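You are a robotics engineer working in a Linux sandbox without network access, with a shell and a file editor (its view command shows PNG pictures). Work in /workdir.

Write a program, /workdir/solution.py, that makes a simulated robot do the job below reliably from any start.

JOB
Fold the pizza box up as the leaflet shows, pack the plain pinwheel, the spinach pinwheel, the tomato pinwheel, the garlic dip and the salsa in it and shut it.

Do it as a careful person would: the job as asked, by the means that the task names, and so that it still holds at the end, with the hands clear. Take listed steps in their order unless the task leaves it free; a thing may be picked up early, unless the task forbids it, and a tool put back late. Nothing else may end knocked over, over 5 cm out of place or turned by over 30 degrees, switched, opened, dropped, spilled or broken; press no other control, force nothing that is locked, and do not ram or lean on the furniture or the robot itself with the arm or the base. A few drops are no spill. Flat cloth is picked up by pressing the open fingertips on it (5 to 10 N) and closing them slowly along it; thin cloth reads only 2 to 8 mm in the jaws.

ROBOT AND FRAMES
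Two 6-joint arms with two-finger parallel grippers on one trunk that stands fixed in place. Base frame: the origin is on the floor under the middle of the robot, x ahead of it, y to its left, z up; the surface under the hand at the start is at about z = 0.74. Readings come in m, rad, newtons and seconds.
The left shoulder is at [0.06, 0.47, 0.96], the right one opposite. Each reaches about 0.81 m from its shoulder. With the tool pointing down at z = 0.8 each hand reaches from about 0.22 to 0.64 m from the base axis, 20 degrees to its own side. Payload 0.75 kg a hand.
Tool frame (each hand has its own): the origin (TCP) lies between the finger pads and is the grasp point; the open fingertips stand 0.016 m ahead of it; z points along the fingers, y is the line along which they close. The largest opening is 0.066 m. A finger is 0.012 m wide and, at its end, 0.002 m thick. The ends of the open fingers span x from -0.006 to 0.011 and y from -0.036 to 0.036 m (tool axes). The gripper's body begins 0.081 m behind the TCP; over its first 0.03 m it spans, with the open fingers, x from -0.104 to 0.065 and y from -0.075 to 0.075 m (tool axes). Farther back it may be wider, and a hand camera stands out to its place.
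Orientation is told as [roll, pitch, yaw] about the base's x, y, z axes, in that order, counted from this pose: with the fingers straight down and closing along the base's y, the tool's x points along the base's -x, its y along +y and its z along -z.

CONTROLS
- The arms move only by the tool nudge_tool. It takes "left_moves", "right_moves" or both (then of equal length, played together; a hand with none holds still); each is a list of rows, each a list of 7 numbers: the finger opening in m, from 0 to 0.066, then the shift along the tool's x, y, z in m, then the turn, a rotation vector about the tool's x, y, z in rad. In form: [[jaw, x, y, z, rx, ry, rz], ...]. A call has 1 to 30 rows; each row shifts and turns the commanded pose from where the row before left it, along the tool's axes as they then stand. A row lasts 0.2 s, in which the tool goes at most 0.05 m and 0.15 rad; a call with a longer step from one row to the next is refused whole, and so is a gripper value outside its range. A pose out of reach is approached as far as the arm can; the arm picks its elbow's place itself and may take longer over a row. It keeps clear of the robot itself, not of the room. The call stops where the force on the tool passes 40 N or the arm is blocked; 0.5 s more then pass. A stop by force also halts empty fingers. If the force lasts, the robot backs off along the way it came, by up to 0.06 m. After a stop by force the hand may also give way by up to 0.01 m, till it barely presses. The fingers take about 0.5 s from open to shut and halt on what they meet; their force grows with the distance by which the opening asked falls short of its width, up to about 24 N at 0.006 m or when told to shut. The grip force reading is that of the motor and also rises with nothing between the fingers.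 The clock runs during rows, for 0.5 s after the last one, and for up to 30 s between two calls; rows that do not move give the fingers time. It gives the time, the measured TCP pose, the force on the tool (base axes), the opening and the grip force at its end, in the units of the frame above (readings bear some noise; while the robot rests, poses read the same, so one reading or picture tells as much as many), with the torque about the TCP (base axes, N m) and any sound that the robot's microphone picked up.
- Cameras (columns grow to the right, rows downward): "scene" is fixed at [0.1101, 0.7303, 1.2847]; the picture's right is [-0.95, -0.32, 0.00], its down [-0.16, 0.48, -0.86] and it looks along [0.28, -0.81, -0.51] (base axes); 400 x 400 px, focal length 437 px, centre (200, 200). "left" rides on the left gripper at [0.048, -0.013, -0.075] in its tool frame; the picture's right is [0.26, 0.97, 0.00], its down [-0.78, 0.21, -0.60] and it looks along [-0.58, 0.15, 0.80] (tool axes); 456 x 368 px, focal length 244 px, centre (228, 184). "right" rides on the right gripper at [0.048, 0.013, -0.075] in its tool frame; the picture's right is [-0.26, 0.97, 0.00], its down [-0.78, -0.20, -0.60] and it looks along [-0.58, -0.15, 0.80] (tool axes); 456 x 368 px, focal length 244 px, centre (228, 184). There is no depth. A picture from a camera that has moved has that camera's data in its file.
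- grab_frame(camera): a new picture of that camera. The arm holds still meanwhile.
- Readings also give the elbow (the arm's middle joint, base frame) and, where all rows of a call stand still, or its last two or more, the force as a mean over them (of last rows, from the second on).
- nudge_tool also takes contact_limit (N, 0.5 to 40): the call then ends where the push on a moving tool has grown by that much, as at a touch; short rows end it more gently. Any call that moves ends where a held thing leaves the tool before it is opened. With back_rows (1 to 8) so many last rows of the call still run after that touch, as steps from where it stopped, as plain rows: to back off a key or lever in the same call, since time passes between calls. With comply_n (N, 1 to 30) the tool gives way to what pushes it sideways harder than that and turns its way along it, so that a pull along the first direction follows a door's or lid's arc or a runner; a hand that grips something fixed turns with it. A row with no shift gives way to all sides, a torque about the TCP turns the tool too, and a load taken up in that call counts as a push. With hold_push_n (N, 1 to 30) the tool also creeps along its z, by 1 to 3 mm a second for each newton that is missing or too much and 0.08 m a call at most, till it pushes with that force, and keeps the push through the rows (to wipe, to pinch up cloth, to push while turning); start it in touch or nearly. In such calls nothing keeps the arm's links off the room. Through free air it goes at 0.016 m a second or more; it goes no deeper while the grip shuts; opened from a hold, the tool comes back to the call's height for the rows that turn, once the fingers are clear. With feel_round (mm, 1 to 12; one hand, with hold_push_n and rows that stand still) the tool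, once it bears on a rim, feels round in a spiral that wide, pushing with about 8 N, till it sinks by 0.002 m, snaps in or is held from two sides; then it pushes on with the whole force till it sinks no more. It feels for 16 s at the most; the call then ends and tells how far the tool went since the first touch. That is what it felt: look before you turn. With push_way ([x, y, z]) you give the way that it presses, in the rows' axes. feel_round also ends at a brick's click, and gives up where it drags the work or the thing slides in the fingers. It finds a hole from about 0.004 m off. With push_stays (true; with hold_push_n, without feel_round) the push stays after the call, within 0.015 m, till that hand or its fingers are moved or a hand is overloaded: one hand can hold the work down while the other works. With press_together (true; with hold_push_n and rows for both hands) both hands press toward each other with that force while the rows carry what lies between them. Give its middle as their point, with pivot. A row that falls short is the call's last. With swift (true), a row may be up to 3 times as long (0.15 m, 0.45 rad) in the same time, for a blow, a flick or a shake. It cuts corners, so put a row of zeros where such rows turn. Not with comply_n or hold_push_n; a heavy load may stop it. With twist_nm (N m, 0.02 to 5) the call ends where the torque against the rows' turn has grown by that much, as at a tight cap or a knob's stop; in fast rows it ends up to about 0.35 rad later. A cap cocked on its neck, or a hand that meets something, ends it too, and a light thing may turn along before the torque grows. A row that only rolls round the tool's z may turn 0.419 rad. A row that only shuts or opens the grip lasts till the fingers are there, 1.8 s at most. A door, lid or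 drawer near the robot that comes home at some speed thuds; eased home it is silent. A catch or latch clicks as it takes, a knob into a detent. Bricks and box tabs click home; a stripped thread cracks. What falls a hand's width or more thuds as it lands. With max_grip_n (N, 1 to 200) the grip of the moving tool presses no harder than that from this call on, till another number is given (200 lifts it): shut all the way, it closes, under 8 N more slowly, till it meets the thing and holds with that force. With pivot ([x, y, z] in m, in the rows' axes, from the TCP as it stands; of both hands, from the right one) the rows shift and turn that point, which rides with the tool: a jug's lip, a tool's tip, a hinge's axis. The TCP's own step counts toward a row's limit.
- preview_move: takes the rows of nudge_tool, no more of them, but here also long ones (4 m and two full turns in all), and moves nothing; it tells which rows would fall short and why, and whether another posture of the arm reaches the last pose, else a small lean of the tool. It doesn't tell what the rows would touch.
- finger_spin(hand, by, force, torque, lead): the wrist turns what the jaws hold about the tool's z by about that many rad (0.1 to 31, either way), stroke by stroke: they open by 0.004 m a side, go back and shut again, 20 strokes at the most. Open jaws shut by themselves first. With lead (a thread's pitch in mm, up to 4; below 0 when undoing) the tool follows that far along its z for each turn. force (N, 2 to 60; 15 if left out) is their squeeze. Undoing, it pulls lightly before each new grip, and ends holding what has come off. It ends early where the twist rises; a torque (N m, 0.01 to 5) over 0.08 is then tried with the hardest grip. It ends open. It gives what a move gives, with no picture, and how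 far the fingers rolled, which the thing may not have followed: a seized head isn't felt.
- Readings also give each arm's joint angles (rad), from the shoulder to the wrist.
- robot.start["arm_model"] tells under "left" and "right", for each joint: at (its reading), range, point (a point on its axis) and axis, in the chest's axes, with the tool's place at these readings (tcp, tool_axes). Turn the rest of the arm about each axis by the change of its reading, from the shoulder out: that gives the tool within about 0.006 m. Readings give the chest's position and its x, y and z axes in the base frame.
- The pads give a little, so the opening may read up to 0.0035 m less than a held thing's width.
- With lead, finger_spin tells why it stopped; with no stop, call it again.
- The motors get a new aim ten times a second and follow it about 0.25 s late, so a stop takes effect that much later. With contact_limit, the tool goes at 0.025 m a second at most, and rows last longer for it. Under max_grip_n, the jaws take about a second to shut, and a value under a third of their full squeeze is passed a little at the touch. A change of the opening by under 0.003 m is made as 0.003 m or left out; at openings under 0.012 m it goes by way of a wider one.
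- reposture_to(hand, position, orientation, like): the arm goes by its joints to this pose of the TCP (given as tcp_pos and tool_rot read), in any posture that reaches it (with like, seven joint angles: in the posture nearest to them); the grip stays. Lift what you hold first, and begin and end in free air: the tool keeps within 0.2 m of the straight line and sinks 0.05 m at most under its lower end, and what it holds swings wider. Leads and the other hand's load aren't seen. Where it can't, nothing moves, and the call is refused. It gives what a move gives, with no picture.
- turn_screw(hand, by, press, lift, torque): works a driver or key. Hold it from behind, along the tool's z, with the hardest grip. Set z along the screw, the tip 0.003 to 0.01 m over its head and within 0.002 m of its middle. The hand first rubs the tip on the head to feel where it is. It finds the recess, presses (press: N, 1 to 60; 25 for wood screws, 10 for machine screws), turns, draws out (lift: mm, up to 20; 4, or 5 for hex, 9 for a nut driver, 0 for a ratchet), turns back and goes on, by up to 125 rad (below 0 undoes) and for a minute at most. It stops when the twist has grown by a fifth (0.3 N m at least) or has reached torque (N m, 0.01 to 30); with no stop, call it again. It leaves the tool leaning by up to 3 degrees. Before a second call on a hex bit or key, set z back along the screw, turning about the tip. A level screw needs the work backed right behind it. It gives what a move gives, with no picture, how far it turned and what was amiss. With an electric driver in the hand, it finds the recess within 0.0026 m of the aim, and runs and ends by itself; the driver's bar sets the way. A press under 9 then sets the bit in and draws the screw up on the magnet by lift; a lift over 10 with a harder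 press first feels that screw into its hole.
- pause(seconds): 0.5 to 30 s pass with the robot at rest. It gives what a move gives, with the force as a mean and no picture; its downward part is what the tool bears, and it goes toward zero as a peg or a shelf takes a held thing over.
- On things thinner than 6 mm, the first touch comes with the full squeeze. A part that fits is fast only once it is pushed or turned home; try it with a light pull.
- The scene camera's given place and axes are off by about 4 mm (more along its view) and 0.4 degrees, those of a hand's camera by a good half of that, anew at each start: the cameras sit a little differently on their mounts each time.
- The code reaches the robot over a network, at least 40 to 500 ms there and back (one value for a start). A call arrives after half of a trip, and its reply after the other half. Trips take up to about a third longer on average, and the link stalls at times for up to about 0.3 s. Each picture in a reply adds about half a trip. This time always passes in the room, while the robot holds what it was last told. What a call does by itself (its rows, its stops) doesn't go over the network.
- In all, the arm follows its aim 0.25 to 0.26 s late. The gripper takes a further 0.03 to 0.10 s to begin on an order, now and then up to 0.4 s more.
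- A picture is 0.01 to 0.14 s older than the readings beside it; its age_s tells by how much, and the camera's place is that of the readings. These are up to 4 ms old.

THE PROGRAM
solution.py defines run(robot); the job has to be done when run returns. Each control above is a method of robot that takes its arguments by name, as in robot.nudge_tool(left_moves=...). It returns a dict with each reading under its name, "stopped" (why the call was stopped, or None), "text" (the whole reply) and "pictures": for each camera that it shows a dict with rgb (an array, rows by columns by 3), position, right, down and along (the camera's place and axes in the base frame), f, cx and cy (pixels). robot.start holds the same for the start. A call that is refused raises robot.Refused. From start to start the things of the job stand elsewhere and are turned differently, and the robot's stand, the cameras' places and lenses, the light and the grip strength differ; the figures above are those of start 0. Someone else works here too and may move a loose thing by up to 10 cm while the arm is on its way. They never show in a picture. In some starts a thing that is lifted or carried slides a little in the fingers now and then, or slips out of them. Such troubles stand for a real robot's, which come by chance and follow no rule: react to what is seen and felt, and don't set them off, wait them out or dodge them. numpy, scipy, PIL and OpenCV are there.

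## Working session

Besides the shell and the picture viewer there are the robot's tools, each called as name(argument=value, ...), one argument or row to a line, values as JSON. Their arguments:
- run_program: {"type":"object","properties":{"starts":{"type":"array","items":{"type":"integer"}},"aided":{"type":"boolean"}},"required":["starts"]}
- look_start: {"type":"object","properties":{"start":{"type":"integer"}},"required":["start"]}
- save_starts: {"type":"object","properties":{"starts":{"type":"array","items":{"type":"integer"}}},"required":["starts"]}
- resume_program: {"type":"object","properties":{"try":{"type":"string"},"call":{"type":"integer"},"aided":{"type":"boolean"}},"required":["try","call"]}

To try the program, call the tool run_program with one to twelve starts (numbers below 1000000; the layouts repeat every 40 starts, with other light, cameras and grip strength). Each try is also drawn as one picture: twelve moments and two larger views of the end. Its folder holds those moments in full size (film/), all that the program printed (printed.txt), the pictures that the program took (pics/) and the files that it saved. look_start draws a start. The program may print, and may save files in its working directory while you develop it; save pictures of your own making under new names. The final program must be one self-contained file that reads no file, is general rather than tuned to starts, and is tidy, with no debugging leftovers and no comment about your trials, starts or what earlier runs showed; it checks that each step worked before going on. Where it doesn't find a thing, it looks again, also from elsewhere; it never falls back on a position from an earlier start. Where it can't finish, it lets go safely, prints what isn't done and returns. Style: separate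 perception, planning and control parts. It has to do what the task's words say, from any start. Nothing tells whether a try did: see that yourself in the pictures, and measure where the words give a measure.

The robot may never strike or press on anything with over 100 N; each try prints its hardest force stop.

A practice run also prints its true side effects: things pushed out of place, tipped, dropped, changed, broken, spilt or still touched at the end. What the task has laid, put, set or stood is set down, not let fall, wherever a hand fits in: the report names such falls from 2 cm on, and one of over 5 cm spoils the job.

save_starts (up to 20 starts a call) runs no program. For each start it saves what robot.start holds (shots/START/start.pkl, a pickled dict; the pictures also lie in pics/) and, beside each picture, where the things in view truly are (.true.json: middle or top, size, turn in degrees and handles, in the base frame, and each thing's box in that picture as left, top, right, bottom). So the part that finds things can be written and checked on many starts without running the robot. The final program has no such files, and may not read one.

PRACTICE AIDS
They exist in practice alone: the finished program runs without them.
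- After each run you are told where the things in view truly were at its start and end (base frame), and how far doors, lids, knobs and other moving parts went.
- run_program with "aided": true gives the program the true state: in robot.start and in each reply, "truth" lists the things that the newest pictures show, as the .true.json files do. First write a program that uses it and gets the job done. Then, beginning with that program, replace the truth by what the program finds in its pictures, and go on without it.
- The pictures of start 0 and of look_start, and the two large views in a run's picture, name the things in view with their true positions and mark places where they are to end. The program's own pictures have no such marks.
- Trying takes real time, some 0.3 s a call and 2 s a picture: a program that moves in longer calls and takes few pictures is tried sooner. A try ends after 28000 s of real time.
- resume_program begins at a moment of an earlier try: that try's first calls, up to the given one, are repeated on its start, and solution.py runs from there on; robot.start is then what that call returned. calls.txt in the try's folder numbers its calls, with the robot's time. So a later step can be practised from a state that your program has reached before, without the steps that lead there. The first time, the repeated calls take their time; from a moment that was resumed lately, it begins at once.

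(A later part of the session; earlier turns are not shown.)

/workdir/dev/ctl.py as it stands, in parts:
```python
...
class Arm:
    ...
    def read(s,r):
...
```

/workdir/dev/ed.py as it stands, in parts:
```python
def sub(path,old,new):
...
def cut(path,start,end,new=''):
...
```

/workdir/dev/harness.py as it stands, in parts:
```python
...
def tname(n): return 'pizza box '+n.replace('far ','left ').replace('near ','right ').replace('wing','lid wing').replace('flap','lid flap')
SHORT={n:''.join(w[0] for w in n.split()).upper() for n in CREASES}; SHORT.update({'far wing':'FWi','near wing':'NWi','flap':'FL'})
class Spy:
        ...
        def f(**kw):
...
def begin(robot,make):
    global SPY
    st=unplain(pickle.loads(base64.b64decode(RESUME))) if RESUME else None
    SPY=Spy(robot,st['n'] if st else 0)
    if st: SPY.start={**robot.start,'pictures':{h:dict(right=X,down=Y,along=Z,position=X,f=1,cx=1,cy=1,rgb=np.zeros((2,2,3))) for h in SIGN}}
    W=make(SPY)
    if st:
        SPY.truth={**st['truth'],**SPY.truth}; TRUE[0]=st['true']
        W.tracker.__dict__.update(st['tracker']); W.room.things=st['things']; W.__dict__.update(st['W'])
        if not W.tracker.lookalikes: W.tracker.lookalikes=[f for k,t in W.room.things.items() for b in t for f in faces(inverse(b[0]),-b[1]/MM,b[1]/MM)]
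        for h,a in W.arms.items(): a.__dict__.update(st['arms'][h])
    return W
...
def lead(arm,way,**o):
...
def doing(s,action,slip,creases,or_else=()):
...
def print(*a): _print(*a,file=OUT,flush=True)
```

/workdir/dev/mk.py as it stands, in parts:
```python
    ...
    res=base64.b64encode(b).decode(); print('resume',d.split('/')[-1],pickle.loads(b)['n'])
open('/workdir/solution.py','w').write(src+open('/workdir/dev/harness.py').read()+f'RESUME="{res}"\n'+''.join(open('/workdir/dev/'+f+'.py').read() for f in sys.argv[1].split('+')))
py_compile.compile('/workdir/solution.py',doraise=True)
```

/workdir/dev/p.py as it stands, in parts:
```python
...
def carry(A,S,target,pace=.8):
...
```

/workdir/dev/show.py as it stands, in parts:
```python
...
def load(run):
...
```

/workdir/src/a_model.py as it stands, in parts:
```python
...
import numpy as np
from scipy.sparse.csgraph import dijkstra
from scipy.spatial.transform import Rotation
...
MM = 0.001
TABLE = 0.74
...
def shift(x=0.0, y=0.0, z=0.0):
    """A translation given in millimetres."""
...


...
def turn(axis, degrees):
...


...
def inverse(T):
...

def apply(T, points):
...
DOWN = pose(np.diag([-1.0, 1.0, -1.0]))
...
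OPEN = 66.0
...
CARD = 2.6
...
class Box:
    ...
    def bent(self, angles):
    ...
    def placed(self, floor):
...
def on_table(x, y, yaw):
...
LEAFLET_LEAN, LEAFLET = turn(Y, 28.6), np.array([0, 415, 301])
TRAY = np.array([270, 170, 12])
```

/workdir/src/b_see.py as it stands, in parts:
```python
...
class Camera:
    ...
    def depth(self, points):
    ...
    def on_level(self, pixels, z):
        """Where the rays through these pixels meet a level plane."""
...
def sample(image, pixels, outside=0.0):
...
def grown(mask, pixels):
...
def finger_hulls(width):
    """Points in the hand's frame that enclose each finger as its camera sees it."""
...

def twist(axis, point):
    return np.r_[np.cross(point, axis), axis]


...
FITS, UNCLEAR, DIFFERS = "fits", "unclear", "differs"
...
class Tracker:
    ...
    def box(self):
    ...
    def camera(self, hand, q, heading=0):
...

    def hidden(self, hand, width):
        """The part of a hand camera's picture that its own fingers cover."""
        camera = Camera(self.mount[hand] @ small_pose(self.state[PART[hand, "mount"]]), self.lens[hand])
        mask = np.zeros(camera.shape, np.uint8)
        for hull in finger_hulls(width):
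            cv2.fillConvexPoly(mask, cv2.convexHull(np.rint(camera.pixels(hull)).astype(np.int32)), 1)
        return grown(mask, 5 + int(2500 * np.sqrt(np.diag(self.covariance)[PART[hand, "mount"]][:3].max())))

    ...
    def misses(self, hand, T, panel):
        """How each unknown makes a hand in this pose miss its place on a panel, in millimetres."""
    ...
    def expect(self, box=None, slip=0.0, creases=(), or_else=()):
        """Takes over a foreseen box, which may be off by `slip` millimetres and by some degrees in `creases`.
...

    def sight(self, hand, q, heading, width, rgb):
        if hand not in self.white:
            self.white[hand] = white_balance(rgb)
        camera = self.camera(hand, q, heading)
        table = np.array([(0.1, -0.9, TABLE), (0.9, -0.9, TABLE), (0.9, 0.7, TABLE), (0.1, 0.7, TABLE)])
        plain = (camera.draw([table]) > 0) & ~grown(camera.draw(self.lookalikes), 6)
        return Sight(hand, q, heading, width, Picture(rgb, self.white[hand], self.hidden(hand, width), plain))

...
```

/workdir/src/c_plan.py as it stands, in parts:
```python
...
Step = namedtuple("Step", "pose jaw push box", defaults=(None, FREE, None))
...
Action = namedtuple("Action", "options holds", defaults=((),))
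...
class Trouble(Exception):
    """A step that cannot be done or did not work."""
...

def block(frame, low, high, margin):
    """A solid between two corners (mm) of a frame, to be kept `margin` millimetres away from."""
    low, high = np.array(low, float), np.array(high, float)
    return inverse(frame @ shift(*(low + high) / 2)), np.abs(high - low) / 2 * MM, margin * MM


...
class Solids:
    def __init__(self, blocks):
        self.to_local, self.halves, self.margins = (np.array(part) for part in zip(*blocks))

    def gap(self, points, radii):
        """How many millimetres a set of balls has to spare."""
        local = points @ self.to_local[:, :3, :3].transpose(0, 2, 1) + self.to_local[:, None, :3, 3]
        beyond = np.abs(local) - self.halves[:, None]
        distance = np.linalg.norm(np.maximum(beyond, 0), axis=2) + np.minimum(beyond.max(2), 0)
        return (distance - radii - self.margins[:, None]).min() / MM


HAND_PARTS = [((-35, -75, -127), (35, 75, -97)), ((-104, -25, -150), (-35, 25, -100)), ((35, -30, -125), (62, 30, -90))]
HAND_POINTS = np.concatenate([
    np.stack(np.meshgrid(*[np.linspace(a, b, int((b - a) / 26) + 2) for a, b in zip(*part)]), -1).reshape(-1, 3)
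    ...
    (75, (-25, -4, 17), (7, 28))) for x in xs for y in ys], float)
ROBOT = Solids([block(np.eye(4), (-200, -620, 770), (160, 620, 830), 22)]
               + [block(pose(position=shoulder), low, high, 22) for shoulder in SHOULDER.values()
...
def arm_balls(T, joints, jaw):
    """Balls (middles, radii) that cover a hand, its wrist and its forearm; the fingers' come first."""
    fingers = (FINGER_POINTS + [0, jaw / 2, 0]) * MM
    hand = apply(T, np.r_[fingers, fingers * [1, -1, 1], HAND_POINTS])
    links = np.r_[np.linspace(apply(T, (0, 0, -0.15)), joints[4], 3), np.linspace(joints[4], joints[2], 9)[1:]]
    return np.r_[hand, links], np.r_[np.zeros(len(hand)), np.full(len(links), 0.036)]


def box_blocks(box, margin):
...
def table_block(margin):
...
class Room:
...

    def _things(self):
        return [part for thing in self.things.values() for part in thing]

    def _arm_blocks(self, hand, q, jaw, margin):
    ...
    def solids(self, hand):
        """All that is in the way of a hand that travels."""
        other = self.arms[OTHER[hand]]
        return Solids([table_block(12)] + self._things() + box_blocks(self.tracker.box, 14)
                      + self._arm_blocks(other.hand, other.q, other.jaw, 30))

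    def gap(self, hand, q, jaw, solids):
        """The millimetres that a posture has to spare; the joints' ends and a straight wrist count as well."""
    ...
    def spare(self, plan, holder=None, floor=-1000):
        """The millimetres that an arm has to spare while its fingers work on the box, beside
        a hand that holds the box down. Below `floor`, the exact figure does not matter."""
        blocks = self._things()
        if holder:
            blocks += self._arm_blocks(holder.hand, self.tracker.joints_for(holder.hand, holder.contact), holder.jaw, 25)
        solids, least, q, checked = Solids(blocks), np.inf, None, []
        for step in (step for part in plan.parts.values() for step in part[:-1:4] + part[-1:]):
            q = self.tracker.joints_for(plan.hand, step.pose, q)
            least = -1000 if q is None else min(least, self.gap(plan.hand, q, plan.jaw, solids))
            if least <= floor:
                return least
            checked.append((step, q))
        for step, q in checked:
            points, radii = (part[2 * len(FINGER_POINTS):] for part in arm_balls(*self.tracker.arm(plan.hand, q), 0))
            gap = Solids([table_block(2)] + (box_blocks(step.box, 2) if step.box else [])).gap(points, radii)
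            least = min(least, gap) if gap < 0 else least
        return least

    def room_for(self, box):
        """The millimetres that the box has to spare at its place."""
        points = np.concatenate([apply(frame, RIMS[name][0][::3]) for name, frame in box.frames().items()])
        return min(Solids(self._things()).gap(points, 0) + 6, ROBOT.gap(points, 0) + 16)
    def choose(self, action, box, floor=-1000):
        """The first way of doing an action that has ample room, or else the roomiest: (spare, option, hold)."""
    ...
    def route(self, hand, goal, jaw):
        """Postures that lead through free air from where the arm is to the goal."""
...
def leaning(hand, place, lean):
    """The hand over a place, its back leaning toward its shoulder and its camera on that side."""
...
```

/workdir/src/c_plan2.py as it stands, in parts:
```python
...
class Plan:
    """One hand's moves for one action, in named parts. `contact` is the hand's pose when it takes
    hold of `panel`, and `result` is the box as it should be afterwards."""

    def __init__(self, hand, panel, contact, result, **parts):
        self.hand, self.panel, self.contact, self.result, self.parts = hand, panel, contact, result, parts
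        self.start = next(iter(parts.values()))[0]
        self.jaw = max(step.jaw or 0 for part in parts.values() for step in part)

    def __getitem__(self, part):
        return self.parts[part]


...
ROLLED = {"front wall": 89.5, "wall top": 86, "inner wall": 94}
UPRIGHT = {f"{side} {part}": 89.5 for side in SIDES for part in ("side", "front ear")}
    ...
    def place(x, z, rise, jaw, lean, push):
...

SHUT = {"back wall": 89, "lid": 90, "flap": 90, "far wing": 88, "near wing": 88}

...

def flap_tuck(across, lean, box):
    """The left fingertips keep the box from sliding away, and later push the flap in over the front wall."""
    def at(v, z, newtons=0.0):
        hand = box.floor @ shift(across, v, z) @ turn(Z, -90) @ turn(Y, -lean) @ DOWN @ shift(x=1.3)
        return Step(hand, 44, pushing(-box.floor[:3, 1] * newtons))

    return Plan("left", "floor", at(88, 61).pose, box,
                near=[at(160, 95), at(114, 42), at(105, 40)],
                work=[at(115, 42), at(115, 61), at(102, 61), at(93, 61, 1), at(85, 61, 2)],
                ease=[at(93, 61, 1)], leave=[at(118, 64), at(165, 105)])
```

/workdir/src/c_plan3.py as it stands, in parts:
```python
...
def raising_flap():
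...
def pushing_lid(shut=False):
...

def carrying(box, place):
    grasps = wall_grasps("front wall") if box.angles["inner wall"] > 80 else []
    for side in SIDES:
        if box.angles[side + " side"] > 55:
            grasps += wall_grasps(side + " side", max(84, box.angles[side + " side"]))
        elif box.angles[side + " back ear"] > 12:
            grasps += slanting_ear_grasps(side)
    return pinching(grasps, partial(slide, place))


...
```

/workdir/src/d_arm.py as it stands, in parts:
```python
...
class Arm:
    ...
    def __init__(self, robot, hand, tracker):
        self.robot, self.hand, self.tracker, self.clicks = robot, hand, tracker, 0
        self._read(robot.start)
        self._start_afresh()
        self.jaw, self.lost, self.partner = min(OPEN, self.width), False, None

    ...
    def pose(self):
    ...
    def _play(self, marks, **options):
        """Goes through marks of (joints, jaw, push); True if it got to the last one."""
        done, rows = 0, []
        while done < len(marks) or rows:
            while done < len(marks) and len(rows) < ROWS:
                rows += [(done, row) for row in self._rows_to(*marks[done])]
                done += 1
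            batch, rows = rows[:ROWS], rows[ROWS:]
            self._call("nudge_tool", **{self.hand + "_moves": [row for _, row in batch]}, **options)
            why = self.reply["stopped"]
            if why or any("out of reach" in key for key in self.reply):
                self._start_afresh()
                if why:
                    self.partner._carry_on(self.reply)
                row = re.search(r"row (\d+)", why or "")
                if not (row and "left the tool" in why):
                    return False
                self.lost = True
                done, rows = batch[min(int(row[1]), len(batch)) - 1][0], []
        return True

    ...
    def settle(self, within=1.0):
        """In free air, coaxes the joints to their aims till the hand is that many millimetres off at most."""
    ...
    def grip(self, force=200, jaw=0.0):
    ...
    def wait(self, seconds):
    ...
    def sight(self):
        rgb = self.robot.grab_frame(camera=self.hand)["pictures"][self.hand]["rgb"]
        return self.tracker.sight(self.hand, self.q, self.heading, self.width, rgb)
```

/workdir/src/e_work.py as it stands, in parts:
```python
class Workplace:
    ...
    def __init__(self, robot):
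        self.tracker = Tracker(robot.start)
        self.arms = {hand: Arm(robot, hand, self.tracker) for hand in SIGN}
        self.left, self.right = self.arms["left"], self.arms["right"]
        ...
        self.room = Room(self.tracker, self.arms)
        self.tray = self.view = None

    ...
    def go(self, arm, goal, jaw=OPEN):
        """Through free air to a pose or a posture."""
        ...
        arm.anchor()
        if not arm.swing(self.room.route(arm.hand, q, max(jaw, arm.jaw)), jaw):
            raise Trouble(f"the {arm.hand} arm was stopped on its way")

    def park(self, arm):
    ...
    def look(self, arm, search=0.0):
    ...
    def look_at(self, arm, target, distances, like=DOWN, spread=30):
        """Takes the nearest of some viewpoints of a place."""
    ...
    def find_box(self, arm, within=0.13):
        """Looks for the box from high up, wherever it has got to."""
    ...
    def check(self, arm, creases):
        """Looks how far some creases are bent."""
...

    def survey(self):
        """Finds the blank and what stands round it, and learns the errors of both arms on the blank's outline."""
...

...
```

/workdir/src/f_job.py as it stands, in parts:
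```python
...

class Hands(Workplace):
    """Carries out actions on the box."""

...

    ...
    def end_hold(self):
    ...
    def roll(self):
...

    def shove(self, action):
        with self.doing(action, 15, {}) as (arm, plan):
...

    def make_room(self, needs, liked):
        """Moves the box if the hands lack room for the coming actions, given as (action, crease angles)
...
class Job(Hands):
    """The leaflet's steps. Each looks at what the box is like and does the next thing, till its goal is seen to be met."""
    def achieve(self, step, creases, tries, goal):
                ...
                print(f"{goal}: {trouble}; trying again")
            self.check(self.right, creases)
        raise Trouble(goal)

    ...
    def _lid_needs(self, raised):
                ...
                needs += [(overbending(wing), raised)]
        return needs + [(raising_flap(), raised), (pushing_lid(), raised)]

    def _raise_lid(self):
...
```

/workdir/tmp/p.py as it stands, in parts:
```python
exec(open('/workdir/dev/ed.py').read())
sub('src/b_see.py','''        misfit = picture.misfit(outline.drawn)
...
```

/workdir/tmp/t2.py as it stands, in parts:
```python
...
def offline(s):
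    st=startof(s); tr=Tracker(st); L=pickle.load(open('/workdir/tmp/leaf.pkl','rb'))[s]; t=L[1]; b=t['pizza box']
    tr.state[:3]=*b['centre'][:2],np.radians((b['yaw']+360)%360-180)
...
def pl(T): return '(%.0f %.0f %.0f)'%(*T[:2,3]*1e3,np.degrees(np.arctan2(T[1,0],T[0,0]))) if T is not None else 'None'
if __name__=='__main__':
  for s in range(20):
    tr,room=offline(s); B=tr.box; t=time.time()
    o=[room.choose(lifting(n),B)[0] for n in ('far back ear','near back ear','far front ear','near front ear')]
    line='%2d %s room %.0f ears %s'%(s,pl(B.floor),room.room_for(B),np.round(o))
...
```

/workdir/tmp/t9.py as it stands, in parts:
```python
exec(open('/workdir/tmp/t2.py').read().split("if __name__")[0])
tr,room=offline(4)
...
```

View /workdir/tmp/m.png

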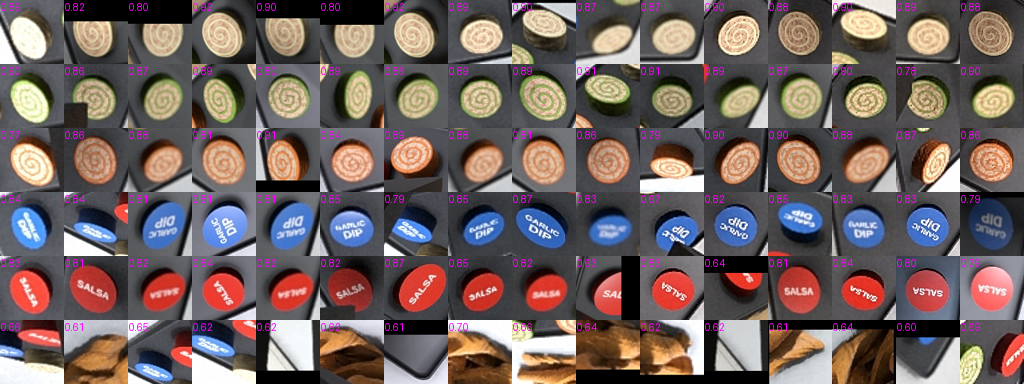

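```bash
cd /workdir && cat dev/ed.py && cp -r src tmp/src_v6 && cat > tmp/edit1.py <<'E'
exec(open('/workdir/dev/ed.py').read())
sub('a_model','''TRAY = np.array([270, 170, 12])
''','''TRAY, TRAY_FLOOR, TRAY_RIM = np.array([270, 170, 12]), 4, 9
GOODS = "plain pinwheel", "spinach pinwheel", "tomato pinwheel", "garlic dip", "salsa"
RADIUS, HEIGHT = 24.8, 20      # each of them is such a disc
HELD = np.array([3.5, 0, -6])  # the place in the hand's frame where the pads hold one
''')
sub('b_see','''def twist(axis, point):''','''ROUND = np.array([(np.cos(angle), np.sin(angle), 0) for angle in np.radians(np.arange(0, 360, 12))])
RIM_TINTS = dict(zip(GOODS, np.array([(0.1, 0.19), (0.02, 0.35), (0.34, 0.26), (-0.42, -0.47), (1.1, 0.13)])))
Disc = namedtuple("Disc", "top roundness tint")


def roundness(camera, picture, tops):
    """How clearly, from 0 to 1, the picture shows the edge of a disc's top round each of these places."""
    rims = tops[:, None] + ROUND * RADIUS * MM
    pixels, tone = camera.pixels(rims), np.log(picture.colour + 12).astype(np.float32)
    along = camera.pixels(rims + np.cross(Z, ROUND) * MM) - pixels
    along /= np.linalg.norm(along, axis=2, keepdims=True) + 1e-9
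    across = along[..., ::-1] * [1, -1]
    reach = np.maximum(1.5, np.abs(((camera.pixels(rims + ROUND * 2 * MM) - pixels) * across).sum(2, keepdims=True)))

    def change(way):
        return np.linalg.norm(sample(tone, pixels + way * reach) - sample(tone, pixels - way * reach), axis=2)

    seen = sample(grown(picture.open, -2).astype(np.float32), pixels) > 0.9
    edge = np.maximum(change(across) - change(along), 0)
    return (seen * edge / (edge + 0.15)).sum(1) / np.maximum(seen.sum(1), 0.7 * len(ROUND))


def find_discs(camera, picture, middle, within):
    """The round things of the goods' size that lie on the table, the tray or the box's floor near a place."""
    def grid(place, half, pitch):
        offsets = np.arange(-half, half + pitch / 2, pitch)
        return np.stack(np.meshgrid(place[0] + offsets, place[1] + offsets, TABLE + (HEIGHT + 3) * MM), -1).reshape(-1, 3)

    def shown(points):
        return (sample(picture.open.astype(np.float32), camera.pixels(points)) > 0.5) & (camera.depth(points) > 0.06)

    tops, discs = grid(middle, within, 4 * MM), []
    tops = tops[shown(tops)]
    scores = roundness(camera, picture, tops)
    while len(discs) < 9 and scores.max(initial=0) > 0.33:
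        fine = grid(tops[scores.argmax()], 5 * MM, MM)
        fine_scores = roundness(camera, picture, fine)
        top = np.average(fine, 0, np.exp(40 * fine_scores))
        scores[np.linalg.norm(tops - top, axis=1) < 1.7 * RADIUS * MM] = 0
        rim = top + np.r_[0.86 * ROUND, 0.93 * ROUND] * RADIUS * MM
        if shown(rim).any():
            colour = np.median(sample(picture.colour, camera.pixels(rim[shown(rim)])), axis=0)
            discs.append(Disc(top, fine_scores.max(), -np.diff(np.log(colour + 6))))
    return discs


def name_discs(discs, known):
    """Which disc is which of the goods, by the colour of its rim and by the places where they were last seen."""
    def doubt(disc, name):
        usual = RIM_TINTS[name]
        tint = usual * np.clip(disc.tint @ usual / (usual @ usual), 0.8 if "pinwheel" in name else 0.3, 1.3)
        strange = min(((disc.tint - tint) ** 2).sum() / (0.03 + 0.06 * np.linalg.norm(tint)) ** 2, 16)
        stayed = name in known and np.linalg.norm((disc.top - known[name])[:2]) < 0.018
        return min(strange - 14 * stayed + 40 * max(0.75 - disc.roundness, 0), 9)

    doubts = np.array([[doubt(disc, name) for name in GOODS] for disc in discs]).reshape(-1, len(GOODS))
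    return {GOODS[k]: discs[i] for i, k in zip(*linear_sum_assignment(doubts)) if doubts[i, k] < 9}


def twist(axis, point):''')
sub('a_model','from scipy.sparse','from scipy.optimize import linear_sum_assignment\nfrom scipy.sparse')
sub('b_see','''    def hidden(self, hand, width):
        """The part of a hand camera's picture that its own fingers cover."""''','''    def hidden(self, hand, width, loaded=False):
        """The part of a hand camera's picture that its own fingers cover, and what they carry."""''')
sub('b_see','''        for hull in finger_hulls(width):
''','''        load = [(HELD + 32 * np.r_[ROUND, np.roll(ROUND, 1, 1), np.roll(ROUND, 2, 1)]) * MM] if loaded else []
        for hull in finger_hulls(width) + load:
''')
sub('b_see','def sight(self, hand, q, heading, width, rgb):','def sight(self, hand, q, heading, width, rgb, loaded=False):')
sub('b_see','self.hidden(hand, width), plain))','self.hidden(hand, width, loaded), plain))')
sub('d_arm','self.heading, self.width, rgb)','self.heading, self.width, rgb, self.loaded)')
sub('d_arm','self.jaw, self.lost, self.partner = min(OPEN, self.width), False, None','self.jaw, self.loaded, self.partner = min(OPEN, self.width), False, None')
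sub('d_arm','''                self.lost = True
''','')
# ---- planning
sub('c_plan','''def block(frame, low, high, margin):
    """A solid between two corners (mm) of a frame, to be kept `margin` millimetres away from."""
    low, high = np.array(low, float), np.array(high, float)
    return inverse(frame @ shift(*(low + high) / 2)), np.abs(high - low) / 2 * MM, margin * MM
''','''def block(frame, low, high, margin, rounded=False):
    """A solid between two corners (mm) of a frame, to be kept `margin` millimetres away from."""
    low, high = np.array(low, float), np.array(high, float)
    return inverse(frame @ shift(*(low + high) / 2)), np.abs(high - low) / 2 * MM, margin * MM, rounded


def disc_block(foot, margin):
    return block(pose(position=foot), (-RADIUS, -RADIUS, 0), (RADIUS, RADIUS, HEIGHT), margin, True)


def rim_blocks(tray):
    corner = TRAY * [0.5, 0.5, 1]
    return [block(tray @ turn(Z, half), low, corner, 0) for half in (0, 180)
            for low in ((corner[0] - TRAY_RIM, -corner[1], 0), (-corner[0], corner[1] - TRAY_RIM, 0))]
''')
sub('c_plan','self.to_local, self.halves, self.margins = (','self.to_local, self.halves, self.margins, self.rounded = (')
sub('c_plan','''        beyond = np.abs(local)''','''        local[self.rounded] = np.linalg.norm(local[self.rounded, :, :2], axis=2)[..., None] * X + local[self.rounded] * Z
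        beyond = np.abs(local)''')
cut('c_plan','HAND_POINTS = np.concatenate([','ROBOT = Solids(','''FINGER_SECTIONS = np.array([(0, -1.3, 8.2, 0, 3), (15, -7, 11, 1.5, 9), (30, -12, 14, 3, 15), (50, -19, 17, 5, 22),
                            (75, -25, 17, 7, 28)])     # so far behind the tip: least and most x, least and most y


def hand_points(pitch):
    return np.concatenate([
        np.stack(np.meshgrid(*[np.linspace(a, b, int((b - a) / pitch) + 2) for a, b in zip(*part)]), -1).reshape(-1, 3)
        for part in HAND_PARTS]) * MM


def finger_points(backs):
    sections = np.array([np.interp(backs, FINGER_SECTIONS[:, 0], column) for column in FINGER_SECTIONS.T]).T
    return np.array([(x, y, -back) for back, x0, x1, y0, y1 in sections for x in (x0, (x0 + x1) / 2, x1) for y in (y0, y1)])


def both_fingers(points, jaw):
    points = (points + [0, jaw / 2, 0]) * MM
    return np.r_[points, points * [1, -1, 1]]


HAND_POINTS, FINGER_POINTS = hand_points(26), finger_points(FINGER_SECTIONS[:, 0])
FINE_HAND_POINTS, FINE_FINGER_POINTS = hand_points(8), finger_points(np.arange(0, 76, 4))
''')
sub('c_plan','''    fingers = (FINGER_POINTS + [0, jaw / 2, 0]) * MM
    hand = apply(T, np.r_[fingers, fingers * [1, -1, 1], HAND_POINTS])
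''','''    hand = apply(T, np.r_[both_fingers(FINGER_POINTS, jaw), HAND_POINTS])
''')
sub('c_plan','''    def _things(self):
        return [part for thing in self.things.values() for part in thing]
''','''    def _things(self, but=()):
        return [part for name, thing in self.things.items() if name not in but for part in thing]
''')
sub('c_plan','''        return Solids([table_block(12)] + self._things() + box_blocks(self.tracker.box, 14)
''','''        return Solids([table_block(12)] + self._things() + box_blocks(self.tracker.box, 26 if self.arms[hand].loaded else 14)
''')
sub('c_plan','''        blocks = self._things()
        if holder:''','''        blocks = self._things(("tray", "goods") if plan.close else ())
        if holder:''')
sub('c_plan','''            least = min(least, gap) if gap < 0 else least
        return least
''','''            least = min(least, gap) if gap < 0 else least
        if plan.close:
            points, solids = np.r_[both_fingers(FINE_FINGER_POINTS, plan.jaw), FINE_HAND_POINTS], Solids(plan.close)
            least = min(least, *(3 * solids.gap(apply(step.pose, points), 0) for step in plan["near"][1:]))
        return least
''')
sub('c_plan2','''    hold of `panel`, and `result` is the box as it should be afterwards."""

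    def __init__(self, hand, panel, contact, result, **parts):
        self.hand, self.panel, self.contact, self.result, self.parts = hand, panel, contact, result, parts
''','''    hold of `panel`, `result` is the box as it should be afterwards, and `close` are solids that
    the fingers may come within a few millimetres of."""

    def __init__(self, hand, panel, contact, result, close=(), **parts):
        self.hand, self.panel, self.contact, self.result, self.parts = hand, panel, contact, result, parts
        self.close = close
''')
sub('c_plan2','SHUT = {"back wall": 89, "lid": 90,','SHUT = {"back wall": 88.5, "lid": 92.5,')
sub('c_plan2','''def flap_tuck(''','''CARRY_HEIGHT = 70


def round_disc(foot, heading, lean):
    """The left hand with its pads on either side of a disc; its fingers point `heading` degrees off the way from its shoulder."""
    above = pose(position=foot + Z * (HEIGHT / 2 + 3) * MM)
    return above @ turn(Z, heading) @ pose(leaning("left", foot, lean)[:3, :3]) @ shift(*-HELD)


def walls(box):
    return box_blocks(box, CARD / 2)[1:]


def pick_up(foot, heading, lean, beside, box):
    """The left hand takes a disc from between other things; or it puts it back there."""
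    contact = round_disc(foot, heading, lean)
    above = shift(z=CARRY_HEIGHT) @ contact
    in_box = np.abs(apply(inverse(box.floor), foot)[:2]).max() < 0.1
    way_in = [above @ shift(z=-25), shift(z=35) @ contact] if in_box else [contact @ shift(z=-70), contact @ shift(z=-25)]
    return Plan("left", "floor", contact, box, beside + walls(box),
                near=[Step(way_in[0], OPEN), Step(way_in[1]), Step(contact)], leave=[Step(above)])


def set_down(spot, heading, lean, beside, box):
    """The left hand lowers the disc that it holds onto a spot of the box's floor."""
    contact = round_disc(apply(box.floor, np.array([*spot, CARD / 2]) * MM), heading, lean)
    above = shift(z=CARRY_HEIGHT) @ contact
    return Plan("left", "floor", contact, box, beside + walls(box),
                near=[Step(above), Step(shift(z=30) @ contact), Step(contact)], leave=[Step(contact, 58), Step(above)])


def flap_tuck(''')
sub('c_plan3','''def carrying(''','''SPOTS = [(38, -40), (-38, -40), (0, 2), (38, 44), (-38, 44)]
SPARE_SPOTS = [(u, v) for v in range(-56, 57, 14) for u in range(-56, 57, 14)]


def setting_down(spot, leans=(30, 22, 37, 14, 44), beside=()):
    return Action([partial(set_down, spot, heading, lean, list(beside)) for lean in leans for heading in (-26, -13, -40, 0, 20)])


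def picking_up(foot, lean, beside):
    return Action([partial(pick_up, foot, heading, lean + more, beside) for more in (0, -8, 8, -15, 15)
                   for heading in (-25, 0, 25, -50, 50, -75, 75)])


def carrying(''')
E
python3 tmp/edit1.py
```

```text
def sub(path,old,new):
    path='/workdir/'+path; s=open(path).read(); assert s.count(old)==1,(path,old[:60],s.count(old)); open(path,'w').write(s.replace(old,new))
def cut(path,start,end,new=''):
    path='/workdir/'+path; s=open(path).read(); assert s.count(start)==1,(path,start,s.count(start)); i=s.index(start); j=s.index(end,i+len(start)) if end else len(s); open(path,'w').write(s[:i]+new+s[j:])Traceback (most recent call last):
  File "/workdir/tmp/edit1.py", line 2, in <module>
    sub('a_model','''TRAY = np.array([270, 170, 12])
    ~~~^^^^^^^^^^^^^^^^^^^^^^^^^^^^^^^^^^^^^^^^^^^^^
    ''','''TRAY, TRAY_FLOOR, TRAY_RIM = np.array([270, 170, 12]), 4, 9
    ^^^^^^^^^^^^^^^^^^^^^^^^^^^^^^^^^^^^^^^^^^^^^^^^^^^^^^^^^^^^^^^^^^
    ...<2 lines>...
    HELD = np.array([3.5, 0, -6])  # the place in the hand's frame where the pads hold one
    ^^^^^^^^^^^^^^^^^^^^^^^^^^^^^^^^^^^^^^^^^^^^^^^^^^^^^^^^^^^^^^^^^^^^^^^^^^^^^^^^^^^^^^
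    ''')
    ^^^^
  File "<string>", line 2, in sub
FileNotFoundError: [Errno 2] No such file or directory: '/workdir/a_model'
```

```bash
cd /workdir && cat > dev/ed.py <<'E'
def _p(path): return '/workdir/'+(path if '/' in path else f'src/{path}.py')
def sub(path,old,new):
    path=_p(path); s=open(path).read(); assert s.count(old)==1,(path,old[:60],s.count(old)); open(path,'w').write(s.replace(old,new))
def cut(path,start,end,new=''):
    path=_p(path); s=open(path).read(); assert s.count(start)==1,(path,start,s.count(start)); i=s.index(start); j=s.index(end,i+len(start)) if end else len(s); open(path,'w').write(s[:i]+new+s[j:])
def add(path,new): open(_p(path),'a').write(new)
E
python3 tmp/edit1.py && cat > tmp/edit2.py <<'E'
exec(open('/workdir/dev/ed.py').read())
cut('c_plan3','SPOTS = [','def carrying(','''SPOTS = [(38, -40), (-38, -40), (0, 2), (38, 44), (-38, 44)]
SPARE_SPOTS = [(u, v) for v in range(-56, 57, 14) for u in range(-56, 57, 14)]
PACKING_LEANS = 30, 22, 37, 14, 44


def setting_down(spot, leans=PACKING_LEANS, beside=()):
    return Action([partial(set_down, spot, heading, lean, list(beside)) for lean in leans for heading in (-26, -13, -40, 0, 20)])


def picking_up(foot, lean, beside):
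    return Action([partial(pick_up, foot, heading, lean + more, beside) for more in (0, -8, 8, -15, 15)
                   for heading in (-25, 0, 25, -50, 50, -75, 75)])


def ferrying(room, foot, others, tray, box):
    """How to take up the disc at `foot` and how to set it down on a free spot in the box, at about the same lean."""
    beside, best, takes = [disc_block(place, 0) for place in others] + rim_blocks(tray), (-3, None, None), {}
    taken = [apply(inverse(box.floor), place)[:2] / MM for place in others]

    def free(spots):
        return [spot for spot in spots if all(np.linalg.norm(spot - place) > 2 * RADIUS + 2 for place in taken)]

    for spots, enough in ((free(SPOTS), 6), (free(SPARE_SPOTS), 0)):
        for spot, lean in itertools.product(spots, PACKING_LEANS):
            if best[0] >= enough:
                return best[1:]
            spare, put, _ = room.choose(setting_down(spot, [lean], beside), box, best[0])
            if put:
                takes[lean] = takes.get(lean) or room.choose(picking_up(foot, lean, beside), box)
                best = max(best, (min(spare, takes[lean][0]), takes[lean][1], put), key=lambda way: way[0])
    if not best[1]:
        raise Trouble("there is no room for the hand")
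    return best[1:]


''')
sub('e_work','self.tray = self.view = None','self.tray, self.view, self.goods = None, None, {}')
sub('e_work','self.room.route(arm.hand, q, max(jaw, arm.jaw))','self.room.route(arm.hand, q, max(jaw, arm.width))')
sub('e_work','''    def survey(self):''','''    def in_box(self, place, edge=72):
        return np.abs(apply(inverse(self.box.floor), place)[:2]).max() < edge * MM

    def _ground(self, place):
        if self.in_box(place, 97):
            return TABLE + CARD * MM
        return TABLE + TRAY_FLOOR * MM * (np.abs(apply(inverse(self.tray), place) / MM) < TRAY / 2)[:2].all()

    def spot(self, middle, within):
        """Notes where the left camera shows goods round a place, and returns their names."""
        self.look(self.left)
        camera, picture = self.view
        found = name_discs(find_discs(camera, picture, middle, within), self.goods)
        for name, disc in found.items():
            self.goods[name] = camera.on_level(camera.pixels(disc.top), self._ground(disc.top) + HEIGHT * MM) - Z * HEIGHT * MM
        self.room.things["goods"] = [disc_block(foot, 10) for foot in self.goods.values()]
        return list(found)

    def seek(self, name, first):
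        """Looks for one of the goods: at a likely place, then at the tray, the box and all round them."""
        tray, box = self.tray[:3, 3], self.box.floor[:3, 3]
        for attempt, place in enumerate([first, first, tray, box] + [tray, (tray + box) / 2, box] * 3):
            place = place + self.room.random.normal(0, 0.008 * attempt, 3) * [1, 1, 0]
            self.look_at(self.left, place, (0.22, 0.34), leaning("left", place, 5), 25 + 3 * attempt)
            if name in self.spot(place, 0.2):
                return
        self.goods.pop(name, None)
        raise Trouble(f"the {name} is not to be seen")

    def survey(self):''')
sub('f_job','''    def shove(self, action):''','''    def push_lid_shut(self):
        """The lid is pushed over till it hovers above the front wall, the flap is tucked in, and the lid is pressed home."""
        with self.doing(pushing_lid(shut=True), 5, {"back wall": 3, "lid": 3, "flap": 3}, {"back wall": 80, "lid": 65}) as (arm, plan):
            self.lead(arm, plan["near"] + plan["work"])
            self.lead(self.left, self.holding["work"], pace=0.4)
            self.lead(arm, plan["enter"])
            self.lead(self.left, self.holding["ease"])
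            self.lead(arm, plan["sink"])
            self.end_hold()
            self.lead(arm, plan["home"])
            arm.wait(10)

    def ferry(self, name):
        """Takes one of the goods to the box; True if it was set down there, and did not slip."""
        arm = self.left
        for _ in range(4):
            foot, others = self.goods[name], [place for other, place in self.goods.items() if other != name]
            take, put = ferrying(self.room, foot, others, self.tray, self.box)
            self.go(arm, take(self.box).start.pose)
            if name not in self.spot(foot, 0.13):
                self.seek(name, foot)
            elif np.linalg.norm(self.goods[name] - foot) < 0.012:
                break
        else:
            raise Trouble(f"the {name} does not keep its place")
        taking = partial(pick_up, self.goods[name], *take.args[1:])(self.box)
        self.lead(arm, taking["near"][:-1])
        arm.settle(2)
        self.lead(arm, taking["near"][-1:], pace=0.5)
        try:
            arm.grip(GENTLE_GRIP)
            arm.loaded = True
            self._still_held(name)
            self.lead(arm, taking["leave"], pace=0.6)
            self._still_held(name)
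            self.go(arm, put(self.box).start.pose, jaw=0)
            self._still_held(name)
            if self.look(arm) == DIFFERS:
                self.tracker.expect(slip=30)
                raise Trouble("the box is not where it was")
            putting = put(self.box)
            self.lead(arm, putting["near"], pace=0.5)
            self._still_held(name)
        except Trouble:
            self._put_back(taking)
            raise
        self._let_go(putting["leave"])
        self.goods[name] = apply(putting.contact, HELD * MM) * [1, 1, 0] + Z * (TABLE + CARD * MM)

    def _still_held(self, name):
        if abs(self.left.width - 2 * RADIUS + 2) > 6:
            self.left.loaded = False
            raise Trouble(f"the {name} is not in the fingers")

    def _put_back(self, taking):
        arm = self.left
        if arm.loaded:
            self.go(arm, taking["leave"][0].pose, jaw=0)
            self.lead(arm, [Step(taking.contact)], pace=0.5)
        self._let_go([Step(arm.aim, 58), Step(shift(z=50) @ arm.aim)])

    def _let_go(self, way):
        self.left.loaded = False
        self.lead(self.left, way[:1] * 3)
        self.lead(self.left, way[1:], max_grip_n=200)

    def shove(self, action):''')
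sub('f_job','''class Hands(Workplace):''','''GENTLE_GRIP = 4      # newtons, well under what dents food


class Hands(Workplace):''')
sub('f_job','''            self.check(self.right, creases)
''','''            if creases:
                self.check(self.right, creases)
''')
sub('f_job','''        return needs + [(raising_flap(), raised), (pushing_lid(), raised)]
''','''        return needs + [(raising_flap(), raised), (pushing_lid(), raised)] + self._packing_needs()

    @staticmethod
    def _packing_needs():
        opened = {"back wall": 41, "lid": 10, "flap": 84, "far wing": 84, "near wing": 84}
        return [(setting_down(SPOTS[0]), opened), (setting_down(SPOTS[-1]), opened), (pushing_lid(shut=True), opened)]
''')
add('f_job','''
    def pack(self):
        self.make_room(self._packing_needs(), (0.38, -0.1, 0))
        self.park(self.right)
        self.achieve(partial(self._pack_next, set()), (), 20, "pack the five things")

    def _pack_next(self, set_down):
        waiting = [name for name in GOODS if not (name in set_down and name in self.goods and self.in_box(self.goods[name]))]
        if not waiting:
            return True
        name = waiting[0]
        if self.tracker.doubt(self.tracker.misses("left", self.box.floor @ DOWN @ turn(Y, 30), "floor")) > 10:
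            self.find_box(self.left)
        if name not in self.goods:
            self.seek(name, self.tray[:3, 3])
        self.ferry(name)
        set_down.add(name)
        self.seek(name, self.box.floor[:3, 3])

    def shut(self):
        self.achieve(self._shut, ["back wall", "lid"], 5, "shut the lid")

    def _shut(self):
        if self.box.angles["back wall"] + self.box.angles["lid"] > 174 and not self.tracker.rival:
            return True
        if not self.make_room([(pushing_lid(shut=True), {})], (0.38, -0.1, 0)):
            self.push_lid_shut()
''')
sub('dev/harness.py',"W.room.things=st['things'];","W.room.things={k:[(*b,False)[:4] for b in t] for k,t in st['things'].items()};")
sub('dev/harness.py',"a.__dict__.update(st['arms'][h])","a.__dict__.update({k:v for k,v in st['arms'][h].items() if k!='lost'})")
E
python3 tmp/edit2.py && cat > tmp/t17.py <<'E'
exec(open('/workdir/tmp/t2.py').read().split("\nif __name__")[0])
class A: loaded=False
OPENED={**ROLLED,**UPRIGHT,"back wall": 41, "lid": 10, "flap": 84, "far wing": 84, "near wing": 84,'far back ear':85,'near back ear':85}
for s in range(20):
    tr,room=offline(s); T=pickle.load(open('/workdir/tmp/leaf.pkl','rb'))[s][1]; G={n:np.array(T[n]['centre'])-[0,0,.01] for n in GOODS}
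    P=np.array(list(G.values())); a=P[2]-P[0]; mid=(P[:3].mean(0)+P[3:].mean(0))/2; tray=on_table(*mid[:2],np.arctan2(a[1],a[0]))
    room.things['tray']=[block(tray,-TRAY/2*[1,1,0],TRAY/2+[0,0,19],8)]
    B=tr.box.bent(OPENED); t=time.time()
    for y in np.arange(-.10,-.2,-.01):
        B=B.placed(on_table(.375,y,0))
        if room.room_for(B)>2: break
    line='%d y%.0f need %s'%(s,y*1e3,[round(room.choose(a,B.bent(b))[0]) for a,b in Job._packing_needs()])
    for n in GOODS:
        try: take,put=ferrying(room,G[n],[p for k,p in G.items() if k!=n],tray,B)
        except Trouble: line+=' FAIL'; continue
        line+=' | %d,%d>%d,%d@%d,%d s%.0f'%(*take.args[1:3],*put.args[1:3],*put.args[0],min(room.spare(take(B)),room.spare(put(B)),14))
        G[n]=apply(B.floor,np.r_[put.args[0],1.3]*MM)
    print(line,'%.1fs'%(time.time()-t),flush=True)
E
python3 tmp/t17.py
```

```text
Traceback (most recent call last):
  File "/workdir/tmp/edit2.py", line 2, in <module>
    cut('c_plan3','SPOTS = [','def carrying(','''SPOTS = [(38, -40), (-38, -40), (0, 2), (38, 44), (-38, 44)]
    ~~~^^^^^^^^^^^^^^^^^^^^^^^^^^^^^^^^^^^^^^^^^^^^^^^^^^^^^^^^^^^^^^^^^^^^^^^^^^^^^^^^^^^^^^^^^^^^^^^^^^^^^^
  File "<string>", line 5, in cut
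AssertionError: ('/workdir/src/c_plan3.py', 'SPOTS = [', 2)
python3.13: can't open file '/workdir/tmp/t17.py': [Errno 2] No such file or directory
```

```bash
cd /workdir && sed -i "s/cut('c_plan3','SPOTS = \[','def carrying(','''SPOTS = \[(38, -40), (-38/cut('c_plan3','SPOTS = [(38','def carrying(','''SPOTS = [(38, -40), (-38/" tmp/edit2.py && python3 tmp/edit2.py && cat > tmp/t17.py <<'E'
exec(open('/workdir/tmp/t2.py').read().split("\nif __name__")[0])
OPENED={**ROLLED,**UPRIGHT,"back wall": 41, "lid": 10, "flap": 84, "far wing": 84, "near wing": 84,'far back ear':85,'near back ear':85}
for s in range(20):
    tr,room=offline(s); T=pickle.load(open('/workdir/tmp/leaf.pkl','rb'))[s][1]; G={n:np.array(T[n]['centre'])-[0,0,.01] for n in GOODS}
    P=np.array(list(G.values())); a=P[2]-P[0]; mid=(P[:3].mean(0)+P[3:].mean(0))/2; tray=on_table(*mid[:2],np.arctan2(a[1],a[0]))
    room.things['tray']=[block(tray,-TRAY/2*[1,1,0],TRAY/2+[0,0,19],8)]
    B=tr.box.bent(OPENED); t=time.time()
    for y in np.arange(-.10,-.2,-.01):
        B=B.placed(on_table(.375,y,0))
        if room.room_for(B)>2: break
    line='%d y%.0f need %s'%(s,y*1e3,[round(room.choose(a,B.bent(b))[0]) for a,b in Job._packing_needs()])
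    for n in GOODS:
        try: take,put=ferrying(room,G[n],[p for k,p in G.items() if k!=n],tray,B)
        except Trouble: line+=' FAIL'; continue
        line+=' | %d,%d>%d,%d@%d,%d s%.0f'%(*take.args[1:3],*put.args[1:3],*put.args[0],min(room.spare(take(B)),room.spare(put(B)),14))
        G[n]=apply(B.floor,np.r_[put.args[0],1.3]*MM)
    print(line,'%.1fs'%(time.time()-t),flush=True)
E
python3 tmp/t17.py
```

```text
0 y-100 need [14, 14, 14] | -50,44>0,44@38,-40 s14 | -25,30>-26,30@-38,-40 s12 | -75,30>-26,30@0,2 s14 | -25,30>-26,30@38,44 s14 | -25,30>-26,30@-38,44 s13 0.5s
1 y-100 need [14, 14, 14] | -25,44>0,44@38,-40 s14 | -50,30>-26,30@-38,-40 s12 | -75,30>-26,30@0,2 s14 | -25,30>-26,30@38,44 s14 | -50,30>-26,30@-38,44 s13 0.5s
2 y-100 need [14, 14, 14] | 75,29>0,44@38,-40 s14 | -50,30>-26,30@-38,-40 s12 | -50,30>-26,30@0,2 s14 | -50,30>-26,30@38,44 s14 | -50,30>-26,30@-38,44 s13 1.0s
3 y-100 need [14, 14, 14] | -25,44>0,44@38,-40 s14 | -25,30>-26,30@-38,-40 s12 | -50,30>-26,30@0,2 s14 | -25,30>-26,30@38,44 s14 | -25,30>-26,30@-38,44 s13 0.5s
4 y-100 need [14, 14, 14] | -75,44>0,44@38,-40 s14 | -50,30>-26,30@-38,-40 s12 | -25,30>-26,30@0,2 s14 | -25,30>-26,30@38,44 s14 | -50,30>-26,30@-38,44 s13 0.5s
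5 y-100 need [14, 14, 14] | -25,36>0,44@38,-40 s14 | -25,30>-26,30@-38,-40 s12 | -25,45>-26,30@0,2 s10 | -50,30>-26,30@38,44 s14 | -50,30>-26,30@-38,44 s13 0.6s
6 y-100 need [14, 14, 14] | -50,44>0,44@38,-40 s14 | -25,30>-26,30@-38,-40 s12 | 0,22>-26,30@0,2 s14 | -50,30>-26,30@38,44 s14 | -25,30>-26,30@-38,44 s13 0.6s
7 y-100 need [14, 14, 14] | -50,44>0,44@38,-40 s14 | -25,30>-26,30@-38,-40 s12 | -25,30>-26,30@0,2 s14 | -25,30>-26,30@38,44 s14 | -25,30>-26,30@-38,44 s13 0.5s
8 y-100 need [14, 14, 14] | -75,44>0,44@38,-40 s14 | -25,30>-26,30@-38,-40 s12 | -25,30>-26,30@0,2 s14 | -50,30>-26,30@38,44 s14 | -25,30>-26,30@-38,44 s13 0.5s
9 y-100 need [14, 14, 5] | -25,44>0,44@38,-40 s14 | -25,30>-26,30@-38,-40 s12 | -75,30>-26,30@0,2 s14 | -25,30>-26,30@38,44 s14 | -25,30>-26,30@-38,44 s13 0.5s
10 y-100 need [14, 14, 14] | -25,44>0,44@38,-40 s14 | -25,30>-26,30@-38,-40 s12 | -75,30>-26,30@0,2 s14 | -25,30>-26,30@38,44 s14 | -25,30>-26,30@-38,44 s13 0.5s
11 y-100 need [14, 14, 14] | -50,44>0,44@38,-40 s14 | -25,30>-26,30@-38,-40 s12 | -25,30>-26,30@0,2 s14 | -25,30>-26,30@38,44 s14 | -50,30>-26,30@-38,44 s13 0.5s
12 y-100 need [14, 14, 14] | -75,44>0,44@38,-40 s14 | -25,30>-26,30@-38,-40 s12 | -25,30>-26,30@0,2 s14 | -25,30>-26,30@38,44 s14 | -25,30>-26,30@-38,44 s13 0.5s
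13 y-120 need [0, 14, 5] | -75,37>-26,37@-38,-40 s7 | -25,30>-26,30@0,2 s14 | -25,30>-26,30@38,44 s14 | -50,30>-26,30@-38,44 s14 | -25,44>0,44@38,-40 s0 0.6s
14 y-100 need [14, 14, 14] | -25,44>0,44@38,-40 s14 | -25,30>-26,30@-38,-40 s12 | -50,30>-26,30@0,2 s14 | -25,30>-26,30@38,44 s14 | -25,30>-26,30@-38,44 s13 0.5s
15 y-100 need [14, 14, 14] | -25,44>0,44@38,-40 s14 | -25,30>-26,30@-38,-40 s12 | -75,30>-26,30@0,2 s14 | -25,30>-26,30@38,44 s14 | -25,30>-26,30@-38,44 s13 0.5s
16 y-100 need [14, 14, 14] | -50,44>0,44@38,-40 s14 | -50,30>-26,30@-38,-40 s12 | -75,30>-26,30@0,2 s14 | -25,30>-26,30@38,44 s14 | -50,30>-26,30@-38,44 s13 0.6s
17 y-100 need [14, 14, 14] | -50,44>0,44@38,-40 s14 | -50,30>-26,30@-38,-40 s12 | -25,30>-26,30@0,2 s14 | -50,30>-26,30@38,44 s14 | -50,30>-26,30@-38,44 s13 0.6s
18 y-120 need [0, 14, 4] | -75,37>-26,37@-38,-40 s7 | -25,30>-26,30@0,2 s14 | -25,30>-26,30@38,44 s14 | -25,30>-26,30@-38,44 s14 | -25,44>0,44@38,-40 s0 0.6s
19 y-100 need [14, 14, 14] | -75,44>0,44@38,-40 s14 | -25,30>-26,30@-38,-40 s12 | -25,30>-26,30@0,2 s14 | -50,30>-26,30@38,44 s14 | -25,30>-26,30@-38,44 s13 0.5s
```

```bash
cd /workdir && cat > tmp/t18.py <<'E'
exec(open('/workdir/tmp/t2.py').read().split("\nif __name__")[0])
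OPENED={**ROLLED,**UPRIGHT,"back wall": 41, "lid": 10, "flap": 84, "far wing": 84, "near wing": 84,'far back ear':85,'near back ear':85}
tr,room=offline(0); room.things={'x':[block(np.eye(4),(0,0,0),(1,1,1),0)]}
for L in ([(38,-40),(-38,-40),(0,2),(38,44),(-38,44)],[(46,-20),(-44,-40),(-8,2),(32,44),(-42,46)],[(42,-24),(-44,-40),(-8,3),(34,44),(-42,48)],[(32,-24),(-40,-28),(-4,18),(46,46),(-50,50)]):
    print(L)
    for x,y,yaw in ((.375,-.1,0),(.375,-.125,0),(.375,-.14,0),(.40,-.12,0),(.36,-.13,15),(.38,-.11,-10)):
        B=tr.box.bent(OPENED).placed(on_table(x,y,np.radians(yaw))); bs=[]; line=''
        for sp in L:
            s,o,_=room.choose(setting_down(sp,PACKING_LEANS,bs),B); line+=' %3.0f(%d,%d)'%(s,*o.args[1:3]) if o else ' none'
            bs.append(disc_block(apply(B.floor,np.r_[sp,1.3]*MM),0))
        print('  ',x,y,yaw,line)
E
python3 tmp/t18.py
```

```text
[(38, -40), (-38, -40), (0, 2), (38, 44), (-38, 44)]
   0.375 -0.1 0   14(0,44)  14(-26,37)  14(-26,30)  14(-26,30)  14(-26,22)
   0.375 -0.125 0   -5(0,44)  12(-26,44)  10(-26,30)  14(-26,30)  14(-26,30)
   0.375 -0.14 0  -25(0,44)  -2(-26,44)   5(-13,30)  14(-26,30)  14(-26,30)
   0.4 -0.12 0  -16(0,44)   6(-26,44)   6(-13,30)  14(-26,30)  14(-26,22)
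   0.36 -0.13 15    5(0,44)  14(-13,44)  14(-13,30)  14(-13,30)  14(-13,30)
   0.38 -0.11 -10    6(0,44)  10(-40,44)  12(-26,30)  12(-40,30)  14(-40,30)
[(46, -20), (-44, -40), (-8, 2), (32, 44), (-42, 46)]
   0.375 -0.1 0   14(-13,37)  14(-40,44)   8(-13,30)  14(-26,30)  14(-40,22)
   0.375 -0.125 0   -1(20,44)   2(-26,37)   9(-13,30)  14(-26,30)  14(-40,22)
   0.375 -0.14 0   -4(0,44)  -1(-26,44)   9(-13,30)  14(-26,30)  13(-40,22)
   0.4 -0.12 0    1(0,44)  -3(20,44)   6(-13,30)  14(-26,30)  14(-40,22)
   0.36 -0.13 15    9(0,37)   5(-13,44)  14(0,30)  14(-13,30)  14(-13,22)
   0.38 -0.11 -10   14(0,44)   7(-40,44)  12(-26,30)  14(-40,30)  14(-40,14)
[(42, -24), (-44, -40), (-8, 3), (34, 44), (-42, 48)]
   0.375 -0.1 0   14(0,37)  14(-40,44)  10(-13,30)  14(-26,30)  14(-40,22)
   0.375 -0.125 0    8(0,44)   2(-26,37)  12(-13,30)  14(-26,30)  14(-40,22)
   0.375 -0.14 0   -6(0,44)  -1(-26,44)  10(-13,30)  14(-26,30)  14(-40,22)
   0.4 -0.12 0   -1(0,44)  -3(20,44)   9(-13,30)  14(-26,30)  14(-40,22)
   0.36 -0.13 15    9(20,44)   5(-13,44)  14(0,30)  14(-13,30)  14(-13,22)
   0.38 -0.11 -10   14(0,44)   7(-40,44)  14(-26,30)  14(-40,30)  14(-40,14)
[(32, -24), (-40, -28), (-4, 18), (46, 46), (-50, 50)]
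   0.375 -0.1 0   14(-13,37)  13(-26,30)  14(-26,30)  -2(-40,30)  -2(0,14)
   0.375 -0.125 0    9(0,44)  12(-26,37)  14(-26,30)  -2(-26,44)  -1(20,22)
   0.375 -0.14 0   -0(0,44)   9(-26,44)  14(-13,30)  -2(-26,30)  -2(0,14)
   0.4 -0.12 0    5(0,44)   7(-26,37)  14(-26,30)  -2(-40,37)  -2(0,14)
   0.36 -0.13 15   11(20,44)  14(-13,37)  14(-13,30)   1(-13,30)  -2(20,14)
   0.38 -0.11 -10   14(0,44)  14(-40,37)  14(-26,30)  -0(-40,30)  -2(-13,14)
```

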